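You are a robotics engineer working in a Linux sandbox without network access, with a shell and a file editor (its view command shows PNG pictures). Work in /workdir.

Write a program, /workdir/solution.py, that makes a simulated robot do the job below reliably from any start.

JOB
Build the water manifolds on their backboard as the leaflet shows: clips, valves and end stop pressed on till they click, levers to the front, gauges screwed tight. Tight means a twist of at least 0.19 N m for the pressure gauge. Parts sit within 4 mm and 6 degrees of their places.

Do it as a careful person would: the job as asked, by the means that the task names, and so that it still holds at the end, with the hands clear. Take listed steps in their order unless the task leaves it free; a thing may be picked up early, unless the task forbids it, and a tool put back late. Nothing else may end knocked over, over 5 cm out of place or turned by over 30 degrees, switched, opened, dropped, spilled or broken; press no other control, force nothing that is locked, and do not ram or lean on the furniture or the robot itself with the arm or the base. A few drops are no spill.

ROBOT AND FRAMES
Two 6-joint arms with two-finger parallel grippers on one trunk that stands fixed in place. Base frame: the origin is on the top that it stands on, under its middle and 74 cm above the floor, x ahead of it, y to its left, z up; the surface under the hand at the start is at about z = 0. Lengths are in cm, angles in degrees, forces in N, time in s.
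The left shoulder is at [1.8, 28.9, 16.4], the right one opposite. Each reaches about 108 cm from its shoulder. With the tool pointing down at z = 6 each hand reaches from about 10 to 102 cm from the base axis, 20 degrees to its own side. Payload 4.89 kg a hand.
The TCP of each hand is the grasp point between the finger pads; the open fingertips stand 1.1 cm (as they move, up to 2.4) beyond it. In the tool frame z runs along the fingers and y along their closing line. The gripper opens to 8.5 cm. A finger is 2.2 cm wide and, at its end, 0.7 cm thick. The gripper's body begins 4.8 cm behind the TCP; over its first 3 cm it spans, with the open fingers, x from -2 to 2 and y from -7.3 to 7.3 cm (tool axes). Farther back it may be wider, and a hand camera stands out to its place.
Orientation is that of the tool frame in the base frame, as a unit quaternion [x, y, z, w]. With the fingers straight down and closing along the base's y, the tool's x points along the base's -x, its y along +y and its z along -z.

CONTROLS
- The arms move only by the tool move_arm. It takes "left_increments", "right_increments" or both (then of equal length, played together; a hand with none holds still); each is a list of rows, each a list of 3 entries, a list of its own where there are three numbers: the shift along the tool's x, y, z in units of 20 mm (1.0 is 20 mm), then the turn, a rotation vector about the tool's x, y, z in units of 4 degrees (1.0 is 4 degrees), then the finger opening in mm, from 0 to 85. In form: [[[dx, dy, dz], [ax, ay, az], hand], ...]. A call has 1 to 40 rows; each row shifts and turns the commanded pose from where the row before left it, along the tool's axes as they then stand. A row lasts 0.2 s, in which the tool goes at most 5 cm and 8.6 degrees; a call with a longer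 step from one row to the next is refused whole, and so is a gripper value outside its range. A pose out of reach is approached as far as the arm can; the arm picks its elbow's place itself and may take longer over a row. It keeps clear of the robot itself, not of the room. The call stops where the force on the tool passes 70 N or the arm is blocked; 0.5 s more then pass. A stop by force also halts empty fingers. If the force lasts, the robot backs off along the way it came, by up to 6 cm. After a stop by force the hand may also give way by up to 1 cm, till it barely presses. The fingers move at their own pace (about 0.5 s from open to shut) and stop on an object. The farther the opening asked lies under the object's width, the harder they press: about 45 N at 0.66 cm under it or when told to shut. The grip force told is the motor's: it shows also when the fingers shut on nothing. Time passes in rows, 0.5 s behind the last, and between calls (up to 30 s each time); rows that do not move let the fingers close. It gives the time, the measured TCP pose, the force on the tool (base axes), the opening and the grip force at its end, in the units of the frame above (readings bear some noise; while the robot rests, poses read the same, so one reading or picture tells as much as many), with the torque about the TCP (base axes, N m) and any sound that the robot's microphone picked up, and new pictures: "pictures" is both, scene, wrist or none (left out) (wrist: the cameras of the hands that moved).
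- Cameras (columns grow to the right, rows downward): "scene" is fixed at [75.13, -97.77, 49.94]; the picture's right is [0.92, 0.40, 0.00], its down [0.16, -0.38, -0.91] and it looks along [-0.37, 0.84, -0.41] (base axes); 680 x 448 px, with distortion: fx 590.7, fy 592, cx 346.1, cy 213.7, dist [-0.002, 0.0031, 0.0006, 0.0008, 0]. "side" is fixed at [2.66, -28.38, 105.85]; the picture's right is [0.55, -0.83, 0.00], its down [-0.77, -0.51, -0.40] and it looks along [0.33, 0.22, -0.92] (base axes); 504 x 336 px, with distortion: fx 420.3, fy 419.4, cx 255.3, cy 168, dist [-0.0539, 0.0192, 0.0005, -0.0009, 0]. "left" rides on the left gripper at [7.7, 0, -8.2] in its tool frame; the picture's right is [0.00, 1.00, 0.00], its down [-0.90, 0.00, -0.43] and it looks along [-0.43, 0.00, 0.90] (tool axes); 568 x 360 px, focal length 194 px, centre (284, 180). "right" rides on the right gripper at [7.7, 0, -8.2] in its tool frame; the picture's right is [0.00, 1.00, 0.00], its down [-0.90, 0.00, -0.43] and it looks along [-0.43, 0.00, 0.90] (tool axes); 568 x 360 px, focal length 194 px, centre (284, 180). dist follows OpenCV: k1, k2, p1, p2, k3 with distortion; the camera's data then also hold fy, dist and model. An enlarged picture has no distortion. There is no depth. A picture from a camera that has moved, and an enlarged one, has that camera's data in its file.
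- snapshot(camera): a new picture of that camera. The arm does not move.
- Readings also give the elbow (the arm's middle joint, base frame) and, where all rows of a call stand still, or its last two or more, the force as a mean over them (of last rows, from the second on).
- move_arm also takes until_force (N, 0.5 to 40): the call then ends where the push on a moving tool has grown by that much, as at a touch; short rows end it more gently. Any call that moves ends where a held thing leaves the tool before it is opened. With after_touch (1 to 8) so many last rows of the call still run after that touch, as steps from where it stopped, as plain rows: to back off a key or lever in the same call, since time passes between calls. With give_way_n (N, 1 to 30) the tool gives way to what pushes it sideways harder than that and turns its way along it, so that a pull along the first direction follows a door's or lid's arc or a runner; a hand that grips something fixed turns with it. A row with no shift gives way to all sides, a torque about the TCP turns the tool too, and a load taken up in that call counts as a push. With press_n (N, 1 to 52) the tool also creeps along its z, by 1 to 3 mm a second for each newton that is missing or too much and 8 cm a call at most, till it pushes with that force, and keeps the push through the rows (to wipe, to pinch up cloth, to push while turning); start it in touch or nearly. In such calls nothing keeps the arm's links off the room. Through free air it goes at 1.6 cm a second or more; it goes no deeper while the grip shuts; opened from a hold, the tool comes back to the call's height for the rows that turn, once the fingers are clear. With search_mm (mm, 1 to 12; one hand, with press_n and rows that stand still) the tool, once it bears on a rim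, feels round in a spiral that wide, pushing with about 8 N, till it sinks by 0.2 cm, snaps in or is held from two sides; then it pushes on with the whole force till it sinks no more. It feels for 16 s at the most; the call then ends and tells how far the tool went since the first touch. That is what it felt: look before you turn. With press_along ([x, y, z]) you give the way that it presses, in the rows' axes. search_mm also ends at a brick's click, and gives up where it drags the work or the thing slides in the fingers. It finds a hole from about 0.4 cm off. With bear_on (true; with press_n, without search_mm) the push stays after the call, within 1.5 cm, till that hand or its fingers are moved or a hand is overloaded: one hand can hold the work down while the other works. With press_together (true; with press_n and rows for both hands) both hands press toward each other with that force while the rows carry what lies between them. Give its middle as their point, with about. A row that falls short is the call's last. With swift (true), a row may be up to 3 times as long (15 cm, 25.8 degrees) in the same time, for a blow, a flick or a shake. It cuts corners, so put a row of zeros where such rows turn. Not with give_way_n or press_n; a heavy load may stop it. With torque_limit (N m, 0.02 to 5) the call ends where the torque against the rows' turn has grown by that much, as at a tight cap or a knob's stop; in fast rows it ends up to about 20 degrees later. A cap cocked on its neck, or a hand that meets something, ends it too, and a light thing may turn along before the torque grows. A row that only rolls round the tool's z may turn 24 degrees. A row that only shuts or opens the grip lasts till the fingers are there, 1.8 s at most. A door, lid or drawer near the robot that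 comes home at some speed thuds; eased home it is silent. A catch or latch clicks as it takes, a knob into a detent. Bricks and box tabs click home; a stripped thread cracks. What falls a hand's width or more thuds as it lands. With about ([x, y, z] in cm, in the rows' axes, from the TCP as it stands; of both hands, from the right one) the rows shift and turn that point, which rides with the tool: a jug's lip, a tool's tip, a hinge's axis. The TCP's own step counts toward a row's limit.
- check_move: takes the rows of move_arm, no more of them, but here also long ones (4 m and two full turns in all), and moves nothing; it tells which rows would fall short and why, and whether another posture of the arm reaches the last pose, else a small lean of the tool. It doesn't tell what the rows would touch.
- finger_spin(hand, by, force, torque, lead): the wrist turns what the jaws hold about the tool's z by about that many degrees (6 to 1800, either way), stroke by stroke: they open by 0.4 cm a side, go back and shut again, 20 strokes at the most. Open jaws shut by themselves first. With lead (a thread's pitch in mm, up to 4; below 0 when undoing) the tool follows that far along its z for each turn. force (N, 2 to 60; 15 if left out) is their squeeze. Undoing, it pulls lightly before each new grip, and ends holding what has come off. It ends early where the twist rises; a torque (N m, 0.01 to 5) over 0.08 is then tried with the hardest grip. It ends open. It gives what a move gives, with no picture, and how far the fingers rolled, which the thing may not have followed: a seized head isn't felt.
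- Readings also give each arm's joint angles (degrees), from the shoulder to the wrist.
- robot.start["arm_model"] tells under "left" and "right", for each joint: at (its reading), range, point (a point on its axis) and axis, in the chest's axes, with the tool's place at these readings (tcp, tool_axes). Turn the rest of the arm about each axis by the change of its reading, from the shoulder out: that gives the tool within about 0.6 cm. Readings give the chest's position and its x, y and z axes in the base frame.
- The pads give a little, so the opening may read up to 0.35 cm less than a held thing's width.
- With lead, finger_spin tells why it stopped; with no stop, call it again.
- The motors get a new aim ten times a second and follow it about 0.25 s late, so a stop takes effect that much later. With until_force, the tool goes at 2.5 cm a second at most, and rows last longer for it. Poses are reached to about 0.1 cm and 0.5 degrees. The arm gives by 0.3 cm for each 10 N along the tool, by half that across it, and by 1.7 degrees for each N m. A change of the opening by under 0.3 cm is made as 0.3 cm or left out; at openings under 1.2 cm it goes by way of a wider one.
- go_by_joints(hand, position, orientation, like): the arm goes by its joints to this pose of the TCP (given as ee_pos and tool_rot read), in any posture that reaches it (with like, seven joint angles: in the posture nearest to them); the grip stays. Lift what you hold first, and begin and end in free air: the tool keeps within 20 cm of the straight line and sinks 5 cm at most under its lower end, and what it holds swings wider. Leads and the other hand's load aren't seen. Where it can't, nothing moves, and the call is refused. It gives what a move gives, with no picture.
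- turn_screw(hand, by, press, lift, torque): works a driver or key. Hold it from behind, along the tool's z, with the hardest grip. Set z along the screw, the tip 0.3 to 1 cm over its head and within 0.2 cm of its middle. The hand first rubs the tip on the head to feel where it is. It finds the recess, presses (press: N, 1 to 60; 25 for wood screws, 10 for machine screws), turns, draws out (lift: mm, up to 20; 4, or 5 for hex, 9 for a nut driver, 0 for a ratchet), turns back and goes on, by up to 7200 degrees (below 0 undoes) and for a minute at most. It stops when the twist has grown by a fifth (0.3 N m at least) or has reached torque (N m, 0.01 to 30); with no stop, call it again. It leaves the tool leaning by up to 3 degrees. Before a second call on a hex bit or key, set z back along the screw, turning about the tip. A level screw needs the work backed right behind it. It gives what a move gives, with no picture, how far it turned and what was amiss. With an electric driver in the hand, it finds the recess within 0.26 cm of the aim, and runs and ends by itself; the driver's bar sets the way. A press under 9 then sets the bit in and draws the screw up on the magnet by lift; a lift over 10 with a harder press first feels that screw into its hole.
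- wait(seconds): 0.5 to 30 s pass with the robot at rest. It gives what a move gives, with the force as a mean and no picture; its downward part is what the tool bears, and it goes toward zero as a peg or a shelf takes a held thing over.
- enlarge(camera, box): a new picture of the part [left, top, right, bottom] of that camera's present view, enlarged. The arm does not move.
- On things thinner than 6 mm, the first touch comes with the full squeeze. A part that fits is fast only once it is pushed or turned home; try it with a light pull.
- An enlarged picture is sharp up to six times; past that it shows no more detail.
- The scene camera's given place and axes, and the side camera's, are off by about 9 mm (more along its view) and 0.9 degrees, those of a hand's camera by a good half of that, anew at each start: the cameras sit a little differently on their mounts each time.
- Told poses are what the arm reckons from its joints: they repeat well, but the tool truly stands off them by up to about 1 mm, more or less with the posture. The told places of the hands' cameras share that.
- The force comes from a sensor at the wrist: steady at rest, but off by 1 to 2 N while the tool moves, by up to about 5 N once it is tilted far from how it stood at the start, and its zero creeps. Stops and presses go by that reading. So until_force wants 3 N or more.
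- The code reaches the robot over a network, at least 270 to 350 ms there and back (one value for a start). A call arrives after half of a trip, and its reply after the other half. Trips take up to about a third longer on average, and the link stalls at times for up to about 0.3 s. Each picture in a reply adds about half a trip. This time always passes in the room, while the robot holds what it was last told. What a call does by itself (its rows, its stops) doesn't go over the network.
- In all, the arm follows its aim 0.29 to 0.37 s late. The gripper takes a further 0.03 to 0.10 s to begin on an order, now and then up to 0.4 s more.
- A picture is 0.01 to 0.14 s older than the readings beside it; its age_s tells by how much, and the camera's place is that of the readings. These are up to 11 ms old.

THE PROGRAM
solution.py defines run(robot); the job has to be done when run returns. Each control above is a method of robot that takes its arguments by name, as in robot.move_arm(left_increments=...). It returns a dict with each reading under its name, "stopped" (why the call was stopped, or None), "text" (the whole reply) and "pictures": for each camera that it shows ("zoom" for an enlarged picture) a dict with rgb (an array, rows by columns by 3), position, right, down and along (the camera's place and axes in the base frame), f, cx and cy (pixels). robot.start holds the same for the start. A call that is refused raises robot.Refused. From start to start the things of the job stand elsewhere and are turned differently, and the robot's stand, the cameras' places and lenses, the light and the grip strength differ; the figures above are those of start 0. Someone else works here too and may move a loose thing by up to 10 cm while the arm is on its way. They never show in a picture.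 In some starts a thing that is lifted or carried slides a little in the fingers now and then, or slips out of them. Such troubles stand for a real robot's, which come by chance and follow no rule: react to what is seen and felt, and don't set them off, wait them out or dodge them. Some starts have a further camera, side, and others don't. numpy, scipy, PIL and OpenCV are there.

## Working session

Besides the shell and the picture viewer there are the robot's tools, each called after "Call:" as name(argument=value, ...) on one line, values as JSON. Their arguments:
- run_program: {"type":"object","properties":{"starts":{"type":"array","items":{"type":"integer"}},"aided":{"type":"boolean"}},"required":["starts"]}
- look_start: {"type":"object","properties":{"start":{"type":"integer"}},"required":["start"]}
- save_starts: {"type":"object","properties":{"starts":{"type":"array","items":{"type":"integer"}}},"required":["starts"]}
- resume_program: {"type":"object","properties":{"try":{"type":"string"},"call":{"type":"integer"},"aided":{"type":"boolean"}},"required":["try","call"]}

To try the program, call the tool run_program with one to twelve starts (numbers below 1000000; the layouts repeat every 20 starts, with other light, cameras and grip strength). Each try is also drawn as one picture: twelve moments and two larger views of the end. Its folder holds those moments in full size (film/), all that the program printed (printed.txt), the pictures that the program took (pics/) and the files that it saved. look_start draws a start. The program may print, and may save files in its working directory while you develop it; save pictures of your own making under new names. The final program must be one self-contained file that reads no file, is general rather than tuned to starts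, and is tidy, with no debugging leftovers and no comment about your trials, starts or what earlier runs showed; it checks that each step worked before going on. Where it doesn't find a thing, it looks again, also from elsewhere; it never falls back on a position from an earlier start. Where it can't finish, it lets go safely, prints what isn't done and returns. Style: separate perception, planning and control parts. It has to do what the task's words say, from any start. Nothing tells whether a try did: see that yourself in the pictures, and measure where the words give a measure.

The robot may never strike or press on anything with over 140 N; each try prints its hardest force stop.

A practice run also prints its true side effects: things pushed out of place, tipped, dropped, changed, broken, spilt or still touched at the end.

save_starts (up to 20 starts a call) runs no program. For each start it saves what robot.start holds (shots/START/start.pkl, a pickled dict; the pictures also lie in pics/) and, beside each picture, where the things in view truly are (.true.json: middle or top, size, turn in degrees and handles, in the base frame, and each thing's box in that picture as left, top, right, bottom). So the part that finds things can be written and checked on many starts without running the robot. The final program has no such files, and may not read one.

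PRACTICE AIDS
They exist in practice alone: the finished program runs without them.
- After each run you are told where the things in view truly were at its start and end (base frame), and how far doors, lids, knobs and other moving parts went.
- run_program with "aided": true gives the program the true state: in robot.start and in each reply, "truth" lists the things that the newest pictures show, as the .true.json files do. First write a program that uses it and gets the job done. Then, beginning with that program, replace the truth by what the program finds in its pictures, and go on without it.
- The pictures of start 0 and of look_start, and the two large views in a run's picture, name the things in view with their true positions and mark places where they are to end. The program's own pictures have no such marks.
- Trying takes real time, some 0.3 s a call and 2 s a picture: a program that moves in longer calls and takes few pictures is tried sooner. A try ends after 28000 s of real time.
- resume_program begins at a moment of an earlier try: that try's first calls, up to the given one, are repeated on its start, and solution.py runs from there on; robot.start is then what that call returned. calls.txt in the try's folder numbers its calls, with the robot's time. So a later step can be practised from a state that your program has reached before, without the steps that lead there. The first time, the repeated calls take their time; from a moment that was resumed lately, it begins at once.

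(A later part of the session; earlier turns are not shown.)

```bash
cd /workdir && ls dev dev/src runs && wc -l dev/src/*.py dev/wrap.py
```

```text
dev:
build.sh
core.py
data.py
dimfit.py
e1.py
e2.py
e3.py
e4.py
e5.py
e6.py
e7.py
lib0.py
meas.py
mont.py
sfm.py
shapes0.py
sol.py
src
t_detect.py
wrap.py

dev/src:
00_head.py
10_models.py
20_perception.py
30_planning.py
40_control.py
50_job.py

runs:
002_start0
003_start0
004_start0
005_start11
005_start2
005_start28
006_start0
007_start0
008_start0
009_start102
009_start103
009_start105
009_start108
009_start109
009_start112
009_start114
009_start115
009_start117
009_start119
010_start0
  192 dev/src/00_head.py
  193 dev/src/10_models.py
  403 dev/src/20_perception.py
  313 dev/src/30_planning.py
  204 dev/src/40_control.py
  377 dev/src/50_job.py
   71 dev/wrap.py
 1753 total
```

```bash
cd /workdir && ls runs/010_start0 && cat runs/010_start0/trace.txt | cut -c1-220 | head -250
```

```text
calls.txt
film
film.png
log.pkl
pics
printed.txt
solution.py
trace.txt
[8 7s] board v1 backboard c=[ 38.61 -10.9    3.6 ] yaw=-45.0 lean=0.0 s=0.64
[20 21s] leaflet v3 leaflet c=[54.12  0.4  13.25] yaw=-47.2 lean=0.0 s=0.67
[46 62s] calib right v9 [ 7.11 -0.25 -8.04] off [0. 0. 0.] backboard c=[ 38.54 -10.98   3.6 ] yaw=-45.1 lean=0.0 s=0.87
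[76 114s] calib left v15 [ 7.64 -0.51 -7.85] off [ 0.03 -0.03 -0.  ] backboard c=[ 38.54 -10.98   3.6 ] yaw=-45.1 lean=0.0 s=0.87
[88 135s]  scan right v17 [15. 13.  2.] 56 loose 15
[97 155s]  scan right v19 [ 25. -24.   2.] 56 loose 22
[105 170s]  scan right v21 [ 53. -43.   2.] 56 loose 30
[113 182s]  scan right v23 [ 68. -31.   2.] 56 loose 32
[113 182s]    known valve block c=[19.36 15.79  1.4 ] yaw=-23.8 lean=0.0 s=0.72
[113 182s]    known red valve c=[19.59  8.77  6.  ] yaw=-25.2 lean=0.0 s=0.81
[113 182s]    known red valve c=[19.59  8.77  6.  ] yaw=-25.2 lean=0.0 s=0.81
[113 182s]    known red valve c=[24.38 19.76  6.  ] yaw=-23.8 lean=0.0 s=0.76
[113 182s]    known red valve c=[24.38 19.76  6.  ] yaw=-23.9 lean=0.0 s=0.76
[113 182s]    known red valve c=[19.36 22.92  6.01] yaw=136.7 lean=0.0 s=0.55
[113 182s]    known red valve c=[19.28 22.99  6.01] yaw=150.2 lean=0.0 s=0.53
[113 182s]    known red valve c=[22.59 14.81  6.01] yaw=106.1 lean=0.0 s=0.51
[113 182s]    known blue valve c=[21.99 14.27  6.  ] yaw=-24.2 lean=0.0 s=0.82
[113 182s]    known blue valve c=[21.99 14.27  6.  ] yaw=-24.3 lean=0.0 s=0.82
[113 182s]    known blue valve c=[18.89 22.18  6.01] yaw=-23.8 lean=0.0 s=0.79
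[113 182s]    known blue valve c=[18.89 22.18  6.01] yaw=-23.8 lean=0.0 s=0.78
[113 182s]    known blue valve c=[14.07 11.19  6.01] yaw=-23.7 lean=0.0 s=0.75
[113 182s]    known blue valve c=[14.07 11.19  6.01] yaw=-23.8 lean=0.0 s=0.75
[113 182s]    known end stop c=[16.61 17.19  3.3 ] yaw=0.7 lean=0.0 s=0.82
[113 182s]    known end stop c=[16.61 17.18  3.3 ] yaw=1.8 lean=0.0 s=0.83
[113 182s]    known hot manifold c=[ 28.61 -19.33   2.75] yaw=-52.8 lean=0.0 s=0.71
[113 182s]    known hot manifold c=[ 28.6  -19.33   2.75] yaw=-52.8 lean=0.0 s=0.74
[113 182s]    known hot manifold c=[ 17.71 -24.82   2.75] yaw=-41.0 lean=0.0 s=0.64
[113 182s]    known hot manifold c=[ 27.81 -19.96   1.67] yaw=-52.7 lean=93.4 s=0.55
[113 182s]    known hot manifold c=[ 30.87 -20.51   1.78] yaw=127.2 lean=86.3 s=0.52
[113 182s]    known cold manifold c=[ 17.7  -24.82   2.75] yaw=-41.0 lean=0.0 s=0.78
[113 182s]    known cold manifold c=[ 17.7  -24.82   2.75] yaw=-41.0 lean=0.0 s=0.78
[113 182s]    known clip c=[ 49.24 -29.71   1.11] yaw=-53.1 lean=0.0 s=0.81
[113 182s]    known clip c=[ 49.24 -29.71   1.11] yaw=126.9 lean=0.0 s=0.82
[113 182s]    known gauge c=[ 51.98 -44.42   2.13] yaw=0.7 lean=0.0 s=0.77
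[113 182s]    known gauge c=[ 51.98 -44.42   2.13] yaw=-2.8 lean=0.0 s=0.77
[113 182s]    known clip c=[ 67.32 -24.04   1.11] yaw=151.2 lean=0.0 s=0.85
[113 182s]    known clip c=[ 67.32 -24.04   1.11] yaw=151.2 lean=0.0 s=0.87
[113 182s]    known clip c=[ 67.31 -24.05   1.11] yaw=-28.9 lean=0.0 s=0.86
[113 182s]    known clip c=[ 70.78 -17.78   1.11] yaw=150.9 lean=0.0 s=0.45
[113 182s]    known gauge c=[ 74.77 -37.67   2.13] yaw=12.5 lean=0.0 s=0.67
[113 182s]    known gauge c=[ 74.77 -37.68   2.13] yaw=13.8 lean=0.0 s=0.67
[113 182s] == attempt hot manifold
[121 195s]  scan right v25 [ 29. -19.   3.] 47 loose 35
[121 195s]  inspect hot manifold c=[ 28.62 -19.34   2.75] yaw=-52.7 lean=0.0 s=0.68 [('hot ma', [28.6, -19.3, 2.8], -53.0, 0)]
[121 195s] PRINT hot manifold: the hot manifold can't be taken as it lies
[121 195s] == attempt hot manifold
[130 211s]  scan right v27 [ 29. -19.   3.] 47 loose 38
[130 211s]  inspect hot manifold c=[ 28.64 -19.36   2.75] yaw=-52.7 lean=0.0 s=0.68 [('hot ma', [28.6, -19.3, 2.8], -53.0, 0)]
[130 211s] PRINT hot manifold: the hot manifold can't be taken as it lies
[130 211s] == attempt hot manifold
[138 229s]  scan right v29 [ 29. -19.   3.] 47 loose 40
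[138 229s]  inspect hot manifold c=[ 28.59 -19.36   2.75] yaw=-52.7 lean=0.0 s=0.67 [('hot ma', [28.6, -19.3, 2.8], -53.0, 0)]
[138 229s] PRINT hot manifold: the hot manifold can't be taken as it lies
[138 229s] == attempt hot manifold
[147 248s]  scan right v31 [ 29. -19.   3.] 47 loose 47
[147 248s]  inspect hot manifold c=[ 28.61 -19.37   2.75] yaw=-52.7 lean=0.0 s=0.73 [('hot ma', [28.6, -19.3, 2.8], -53.0, 0)]
[147 248s] PRINT hot manifold: the hot manifold can't be taken as it lies
[147 248s] == attempt hot manifold
[156 271s]  scan right v33 [ 29. -19.   3.] 47 loose 51
[156 271s]  inspect hot manifold c=[ 28.62 -19.37   2.75] yaw=-52.6 lean=0.0 s=0.76 [('hot ma', [28.6, -19.3, 2.8], -53.0, 0)]
[156 271s] PRINT hot manifold: the hot manifold can't be taken as it lies
[156 271s] == attempt hot manifold
[164 294s]  scan right v35 [ 29. -19.   3.] 47 loose 54
[164 294s]  inspect hot manifold c=[ 28.62 -19.36   2.75] yaw=-52.7 lean=0.0 s=0.69 [('hot ma', [28.6, -19.3, 2.8], -53.0, 0)]
[164 294s] PRINT hot manifold: the hot manifold can't be taken as it lies
[164 294s] == attempt hot manifold
[171 317s]  scan right v37 [ 29. -19.   3.] 47 loose 58
[171 317s]  inspect hot manifold c=[ 28.63 -19.35   2.75] yaw=-52.7 lean=0.0 s=0.74 [('hot ma', [28.6, -19.3, 2.8], -53.0, 0)]
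[171 317s] PRINT hot manifold: the hot manifold can't be taken as it lies
[171 317s] == attempt hot manifold
[179 345s]  scan right v39 [ 29. -19.   3.] 47 loose 60
[179 345s]  inspect hot manifold c=[ 28.64 -19.34   2.75] yaw=-52.7 lean=0.0 s=0.68 [('hot ma', [28.6, -19.3, 2.8], -53.0, 0)]
[179 345s] PRINT hot manifold: the hot manifold can't be taken as it lies
[183 373s] PRINT not done: hot manifold, cold manifold, left clip, right clip, red valve on outlet 1, red valve on outlet 2, end stop on outlet 3, blue valve on outlet 1, blue valve on outlet 2, blue valve on outlet 3, g
```

```bash
cd /workdir && cat dev/src/00_head.py dev/src/10_models.py
```

```text
"""Builds the water manifold set on its backboard, in the order that the leaflet gives.

Parts of this file:
  geometry    poses and convex solids
  models      the shapes of the kit, the gripper and the fixed surroundings
  perception  finding things in the hand cameras' pictures and measuring their poses
  planning    arm kinematics, clearances, and the choice of grasps, views and paths
  control     the robot's calls, wrapped as moves, grips and presses
  job         the steps of the leaflet, each checked before the next

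Lengths are in cm, angles in degrees, forces in N.  A pose is a 4 x 4 matrix in the base frame.
"""
import itertools
from dataclasses import dataclass, field
from functools import cached_property, lru_cache

import cv2
import numpy as np
from scipy.spatial import ConvexHull, cKDTree
from scipy.spatial.transform import Rotation


# ======================================================================================
# Geometry
# ======================================================================================

X, Y, Z = np.eye(3)


def pose(position=(0, 0, 0), rotation=None):
    result = np.eye(4)
    result[:3, 3] = position
    if rotation is not None:
        result[:3, :3] = rotation
    return result


def shift(x=0.0, y=0.0, z=0.0):
    return pose((x, y, z))


def spin(vector):
    """The rotation matrix of a rotation vector in degrees."""
    return cv2.Rodrigues(np.radians(np.asarray(vector, float)))[0]


def turn(axis, angle):
    return pose(rotation=spin(axis * angle))


def rotation_vector(rotation):
    return Rotation.from_matrix(rotation).as_rotvec(degrees=True)


def inverse(frame):
    return pose(-frame[:3, :3].T @ frame[:3, 3], frame[:3, :3].T)


def apply(frame, points):
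    return np.asarray(points, float) @ frame[:3, :3].T + frame[:3, 3]


def unit(vectors):
    return vectors / np.maximum(np.linalg.norm(vectors, axis=-1, keepdims=True), 1e-9)


def heading(vector):
    return np.degrees(np.arctan2(vector[1], vector[0]))


def wrap(angle):
    return (angle + 180.0) % 360.0 - 180.0


def angle_between(a, b):
    return np.degrees(np.arccos(np.clip(unit(a) @ unit(b), -1.0, 1.0)))


def distance(a, b):
    """The distance between the origins of two poses."""
    return np.linalg.norm(a[:3, 3] - b[:3, 3])


def downward(position, yaw, pitch=0.0):
    """A tool pose with the fingers down and the camera's side toward the heading yaw."""
    return pose(position) @ turn(Z, yaw) @ turn(X, 180.0) @ turn(Y, pitch)


class Solid:
    """A convex piece of one material."""

    def __init__(self, material, points):
        points = np.asarray(points, float)
        hull = ConvexHull(points)
        self.material = material
        self.corners, self.triangles = points[hull.vertices], points[hull.simplices]
        self.planes, face = np.unique(hull.equations.round(5) + 0.0, axis=0, return_inverse=True)
        edges = np.array([(*np.delete(hull.simplices[i], k), face[i], face[j])
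                          for i, neighbours in enumerate(hull.neighbors)
                          for k, j in enumerate(neighbours) if i < j and face[i] != face[j]])
        self.edge_ends, self.edge_faces = points[edges[:, :2]], edges[:, 2:]
        self.low, self.high = self.corners.min(0), self.corners.max(0)
        self.centre = (self.low + self.high) / 2
        self.radius = np.linalg.norm(self.corners - self.centre, axis=1).max()

    def hit(self, eye, rays):
        """How far each unit ray goes from the eye till it enters the solid."""
        depth = np.full(len(rays), np.inf)
        offset = self.centre - eye
        near = np.flatnonzero(offset @ offset - (rays @ offset) ** 2 < self.radius ** 2)
        if len(near):
            slope = rays[near] @ self.planes[:, :3].T + 1e-12
            reach = -(self.planes[:, :3] @ eye + self.planes[:, 3]) / slope
            enter = np.where(slope < 0, reach, -np.inf).max(1)
            leave = np.where(slope > 0, reach, np.inf).min(1)
            depth[near] = np.where((enter < leave) & (enter > 0), enter, np.inf)
        return depth

    def outline(self, eye, spacing):
        """Points on the silhouette as seen from the eye, with their outward normals."""
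        facing = self.planes[:, :3] @ eye + self.planes[:, 3] > 0
        ends = self.edge_ends[facing[self.edge_faces[:, 0]] != facing[self.edge_faces[:, 1]]]
        start, along = ends[:, 0], ends[:, 1] - ends[:, 0]
        normals = unit(np.cross(along, start - eye))
        normals *= np.sign(np.sum(normals * (start - self.centre), axis=1))[:, None]
        lengths = np.linalg.norm(np.cross(along, unit(start - eye)), axis=1)
        total = np.cumsum(lengths)
        marks = np.arange(spacing / 2, total[-1] if len(total) else 0, spacing)
        edge = np.searchsorted(total, marks)
        share = (total[edge] - marks) / lengths[edge]
        return start[edge] + share[:, None] * along[edge], normals[edge]


def box(material, xs, ys, zs, bevel=0.0):
    corners = np.array(list(itertools.product(xs, ys, zs)), float)
    if bevel:
        inward = bevel * np.sign(corners.mean(0) - corners)
        steps = np.vstack([1 - np.eye(3), 0.3 + 0.7 * np.eye(3)])
        corners = np.vstack([corners + inward * step for step in steps])
    return Solid(material, corners)


def lathe(material, profile, frame=np.eye(4), sides=20):
    """A body of revolution about the frame's z, from (radius, height) pairs."""
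    angles = (np.arange(sides) + 0.5) * 2 * np.pi / sides
    rings = [(r * np.cos(a), r * np.sin(a), z) for r, z in profile for a in angles]
    return Solid(material, apply(frame, rings))


@lru_cache(maxsize=None)
def corners(shape):
    return np.vstack([solid.corners for solid in shape])


@lru_cache(maxsize=None)
def bounds(shape):
    """The middle and the radius of a ball round a shape, which is a tuple of solids."""
    points = corners(shape)
    centre = (points.min(0) + points.max(0)) / 2
    return centre, np.linalg.norm(points - centre, axis=1).max()


def cast(bodies, eye, rays):
    """The first solid of the (shape, pose) bodies that each ray meets: depth and material."""
    depth = np.full(len(rays), np.inf)
    material = np.full(len(rays), "", dtype="U8")
    for shape, frame in bodies:
        centre, radius = bounds(shape)
        offset = apply(frame, centre) - eye
        if not np.any(offset @ offset - (rays @ offset) ** 2 < radius ** 2):
            continue
        local_eye, local_rays = apply(inverse(frame), eye), rays @ frame[:3, :3]
        for solid in shape:
            reach = solid.hit(local_eye, local_rays)
            nearer = reach < depth
            depth[nearer], material[nearer] = reach[nearer], solid.material
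    return depth, material


@lru_cache(maxsize=None)
def skin(shape):
    """Points spread over the surface of a shape, more closely on small pieces."""
    points = [corners(shape)]
    for solid in shape:
        spacing = np.clip(np.median(solid.high - solid.low) / 14, 0.4, 1.5)
        for a, b, c in solid.triangles:
            count = int(np.ceil(max(map(np.linalg.norm, (a - b, b - c, c - a))) / spacing))
            s, t = np.triu_indices(count + 1)
            spread = a + np.outer(s, b - a) / count + np.outer(count - t, c - a) / count
            points.append(spread[np.unique((spread / spacing).round(), axis=0, return_index=True)[1]])
    points = np.vstack(points)
    return points[np.unique((points / 0.3).round(), axis=0, return_index=True)[1]]


# ======================================================================================
# Models
# ======================================================================================

SLAB = 1.8                                   # thickness of the backboard and of the valve block
SADDLE_Y = {"red": 4.25, "blue": -4.25}      # the board's +y is its back, the inlets point to -x
SADDLE_X, SADDLE_Z, CLIP_Z = 13.5, 2.9, 6.0
STUB_X, PORT_X = (-9.0, -4.0, 1.0), 8.3
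STUB_SEAT, PORT_SEAT = 3.6, 3.6              # above the manifold's underside
PEGS = tuple(itertools.product((-3.0, 3.0), (-6.0, 0.0, 6.0)))
WALL_Y = 36.0                                # the back of the bench, behind the board's middle
ANY_YAW = tuple(range(0, 360, 15))


@dataclass(frozen=True)
class Grip:
    """How a part is held from above to be mounted."""
    tips: tuple          # where the middle between the fingertips lies in the part's frame
    yaws: tuple          # the headings that the camera's side of the hand may take in that frame
    width: float


@dataclass(frozen=True, eq=False)
class Kind:
    """A sort of thing: its shape, how it shows in a picture, how it rests and how it is held."""
    name: str
    shape: tuple
    anchor: tuple                # a point in a piece that is seen from above, and its colours
    grain: float                 # the step of the search for it
    rests: tuple = (np.eye(4),)  # its poses at rest on a level top, upright first
    round: bool = False
    grips: tuple = ()            # the best first
    pinches: tuple = ()          # points by which it can be taken when it isn't upright


@dataclass(eq=False)
class Thing:
    kind: Kind
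    pose: np.ndarray
    score: float = 1.0

    @property
    def body(self):
        return self.kind.shape, self.pose

    @property
    def centre(self):
        return apply(self.pose, bounds(self.kind.shape)[0])

    @property
    def radius(self):
        return bounds(self.kind.shape)[1]

    @property
    def lean(self):
        return angle_between(self.pose[:3, 2], Z)


def depth_in(thing, points):
    """How deep each point lies in a thing; below zero it is outside."""
    local = apply(inverse(thing.pose), points)
    return np.max([-(local @ solid.planes[:, :3].T + solid.planes[:, 3]).max(1) for solid in thing.kind.shape], axis=0)


def resting(shape, *turns):
    """The poses in which the shape, turned in these ways, just touches the plane z = 0."""
    return tuple(shift(z=-apply(way, corners(shape))[:, 2].min()) @ way for way in (np.eye(4), *turns))


def board_kind():
    shape = [box("wood", (-19, 19), (-8.5, 8.5), (0, SLAB)),
             box("blue", (-3.5, 3.5), (-8.2, -6.4), (SLAB, SLAB + 0.02)),
             box("red", (-3.5, 3.5), (6.4, 8.2), (SLAB, SLAB + 0.02))]
    for x in (-SADDLE_X, SADDLE_X):
        xs = (x - 1, x + 1)
        shape += [box("black", xs, (-7.4, 7.4), (SLAB, 3.2)), box("black", xs, (-2.75, 2.75), (3.2, 4.43))]
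        for side in (-1, 1):
            section = ((5.7, 3.2), (5.7, 5.5), (6.0, 5.95), (7.4, 5.95), (7.4, 3.2))
            shape += [Solid("black", [(end, side * y, z) for end in xs for y, z in section]),
                      lathe("black", ((0.43, 5.95), (0.43, 7.0), (0.3, 7.2)), shift(x, side * 6.55), 10)]
    return Kind("backboard", tuple(shape), ((0, -7.3, SLAB), ("blue",)), 0.6)


def manifold_kind(name, colour):
    inlet = shift(z=1.7) @ turn(Y, -90)
    shape = [box("white", (-14.6, 14.6), (-1.4, 1.4), (0.3, 3.1), 0.1),
             box(colour, (-16.3, -14.6), (-1.7, 1.7), (0, 3.4), 0.3),
             box(colour, (14.6, 16.3), (-1.7, 1.7), (0, 3.4), 0.3),
             box(colour, (-11, 11), (-1.42, -1.4), (1.2, 2.2)),
             box(colour, (2.9, 6.3), (-0.8, 0.8), (3.1, 3.12)),
             lathe("brass", ((1.35, 16.3), (1.35, 17.2)), inlet, 6),
             lathe("brass", ((1.05, 17.2), (1.05, 18.6)), inlet, 12),
             lathe("brass", ((1.17, 3.1), (1.17, 3.5)), shift(PORT_X), 6),
             lathe("brass", ((0.57, 3.5), (0.57, 4.85)), shift(PORT_X), 12)]
    for x in STUB_X:
        shape += [lathe("brass", ((1.17, 3.1), (1.17, 3.55)), shift(x), 6),
                  lathe("copper", ((0.8, 3.55), (0.8, 5.3), (0.68, 5.5)), shift(x), 14)]
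    shape = tuple(shape)
    return Kind(name, shape, ((15.45, 0, 1.7), (colour,)), 0.5, resting(shape, turn(X, 90), turn(X, -90)),
                grips=tuple(Grip((-1.5, 0, z), (0, 180), 2.8) for z in (1.0, 2.1)),
                pinches=((-4.0, 0, 4.1), (1.0, 0, 4.1)))


def clip_kind():
    shape = (box("white", (-1, 1), (-7.4, 7.4), (0, 0.8)),
             box("white", (-0.69, 0.69), (-2.45, 2.45), (0.8, 2.2), 0.1),
             *(lathe("black", ((0.46, -0.01), (0.46, 0.81)), shift(y=y), 12) for y in (-6.55, 6.55)))
    return Kind("clip", shape, ((0, 0, 0.8), ("white",)), 0.4, resting(shape, turn(Y, 90), turn(Y, 180)),
                grips=(Grip((0, 0, 0.92), (90, -90), 1.35), Grip((0, 0, 0.92), (0, 180), 4.9)),
                pinches=((0, 0, 1.7),))


def valve_kind(colour):
    shape = (lathe("brass", ((1.24, 0), (1.24, 5.7), (1.05, 6.0))),
             lathe(colour, ((0.79, 6.0), (0.79, 8.3), (0.72, 8.4))),
             lathe("black", ((0.58, 8.4), (0.58, 8.41)), sides=14),
             lathe("brass", ((0.5, 1.1), (0.5, 1.77)), shift(z=3.1) @ turn(X, 90), 8),
             box(colour, (-0.62, 0.62), (-2.12, -1.77), (2.5, 7.05), 0.06))
    lying = [turn(X, 90) @ turn(Z, roll) for roll in (72, -72)]
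    return Kind(colour + " valve", shape, ((0, 0, 7.4), (colour,)), 0.3, resting(shape, *lying),
                grips=(Grip((0, 0, 6.1), (-90,), 1.55), Grip((0, 0, 6.1), (90,), 1.55)),
                pinches=tuple((0, 0, z) for z in (4.0, 3.4, 4.6, 5.2, 1.1)))


def stop_kind():
    shape = (lathe("brass", ((1.24, 0), (1.24, 2.85), (1.12, 3.0))),)
    return Kind("end stop", shape, ((0, 0, 1.5), ("brass",)), 0.35, resting(shape, turn(X, 90)), round=True,
                grips=tuple(Grip((0, 0, z), ANY_YAW, 2.5) for z in (1.0, 2.0)), pinches=((0, 0, 1.5),))


def gauge_kind():
    shape = (lathe("brass", ((1.25, 0), (1.25, 1.3)), sides=12),
             lathe("brass", ((0.8, 1.3), (0.8, 2.1)), sides=12),
             lathe("black", ((2.2, 2.1), (2.2, 4.0)), sides=28),
             lathe("white", ((2.23, 4.0), (2.23, 4.25)), sides=28))
    return Kind("gauge", shape, ((0, 0, 3.6), ("white", "black")), 0.4,
                resting(shape, turn(X, 90), turn(X, 66), turn(X, 180)), round=True,
                grips=(Grip((0, 0, 2.6), ANY_YAW, 4.4),), pinches=((0, 0, 3.1),))


def block_kind():
    shape = (box("wood", (-6.25, 6.25), (-9, 9), (0, SLAB)),
             *(lathe("peg", ((0.62, SLAB), (0.62, 2.8)), shift(x, y), 10) for x, y in PEGS))
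    return Kind("valve block", shape, ((0, 0, SLAB), ()), 0.5)


def leaflet_kind():
    section = ((-9.65, 0), (5.0, 26.5), (5.1, 26.4), (-9.5, 0))
    shape = (Solid("white", [(x, y, z) for x in (-21, 21) for y, z in section]),)
    return Kind("leaflet", shape, ((0, -4.1, 10), ("white",)), 1.5)


BOARD, BLOCK, LEAFLET = board_kind(), block_kind(), leaflet_kind()
MANIFOLD = {"red": manifold_kind("hot manifold", "red"), "blue": manifold_kind("cold manifold", "blue")}
VALVE = {colour: valve_kind(colour) for colour in ("red", "blue")}
CLIP, STOP, GAUGE = clip_kind(), stop_kind(), gauge_kind()
KIT = {MANIFOLD["red"]: 1, MANIFOLD["blue"]: 1, VALVE["red"]: 2, VALVE["blue"]: 3, CLIP: 2, GAUGE: 2, STOP: 1}

TRUNK = (lathe("black", ((6.0, 0), (6.0, 14))), box("black", (-14, 2), (-5, 5), (10, 70)),
         *(lathe("black", ((8.5, 0), (8.5, 24)), shift(6, y)) for y in (-42, 42)))


def tip_reach(opening):
    """How far the fingertips stand beyond the TCP: they swing on links as the gripper shuts."""
    return np.sqrt(5.715 ** 2 - (opening / 2 - 0.55) ** 2) - 3.255


def finger_boxes(opening):
    """The pads, their backs and the links as (xs, ys, zs) spans in the tool frame."""
    gap, tip = opening / 2, tip_reach(opening)
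    finger = ((1.1, 0.7, 3.75, 0.0), (0.8, 1.3, 4.4, 0.5), (1.4, 3.4, 7.5, 4.3))
    return [((-x, x), sorted((side * gap, side * (gap + y))), (tip - back, tip - front))
            for side in (-1, 1) for x, y, back, front in finger]


def palm_box(opening):
    half = max(6.3, opening / 2 + 3.4)
    return (-2, 2), (-half, half), (-10, -4.8)


def hand_boxes(opening, camera):
    """Boxes round the whole hand with its wrist, its plug and its camera."""
    return np.array([*finger_boxes(opening), palm_box(opening), ((-4, 4), (-4, 4), (-30, -9.7)),
                     ((-5.5, 0), (-1.8, 1.8), (-13, -8.0)),
                     ((0, camera[0] + 2.4), (-1.5, 1.5), (-14, camera[2] + 0.3))])


@lru_cache(maxsize=None)
def gripper_shape(opening):
    """What a hand's camera sees of its own gripper."""
    return tuple(box("gripper", *spans) for spans in (*finger_boxes(opening), palm_box(opening)))
```

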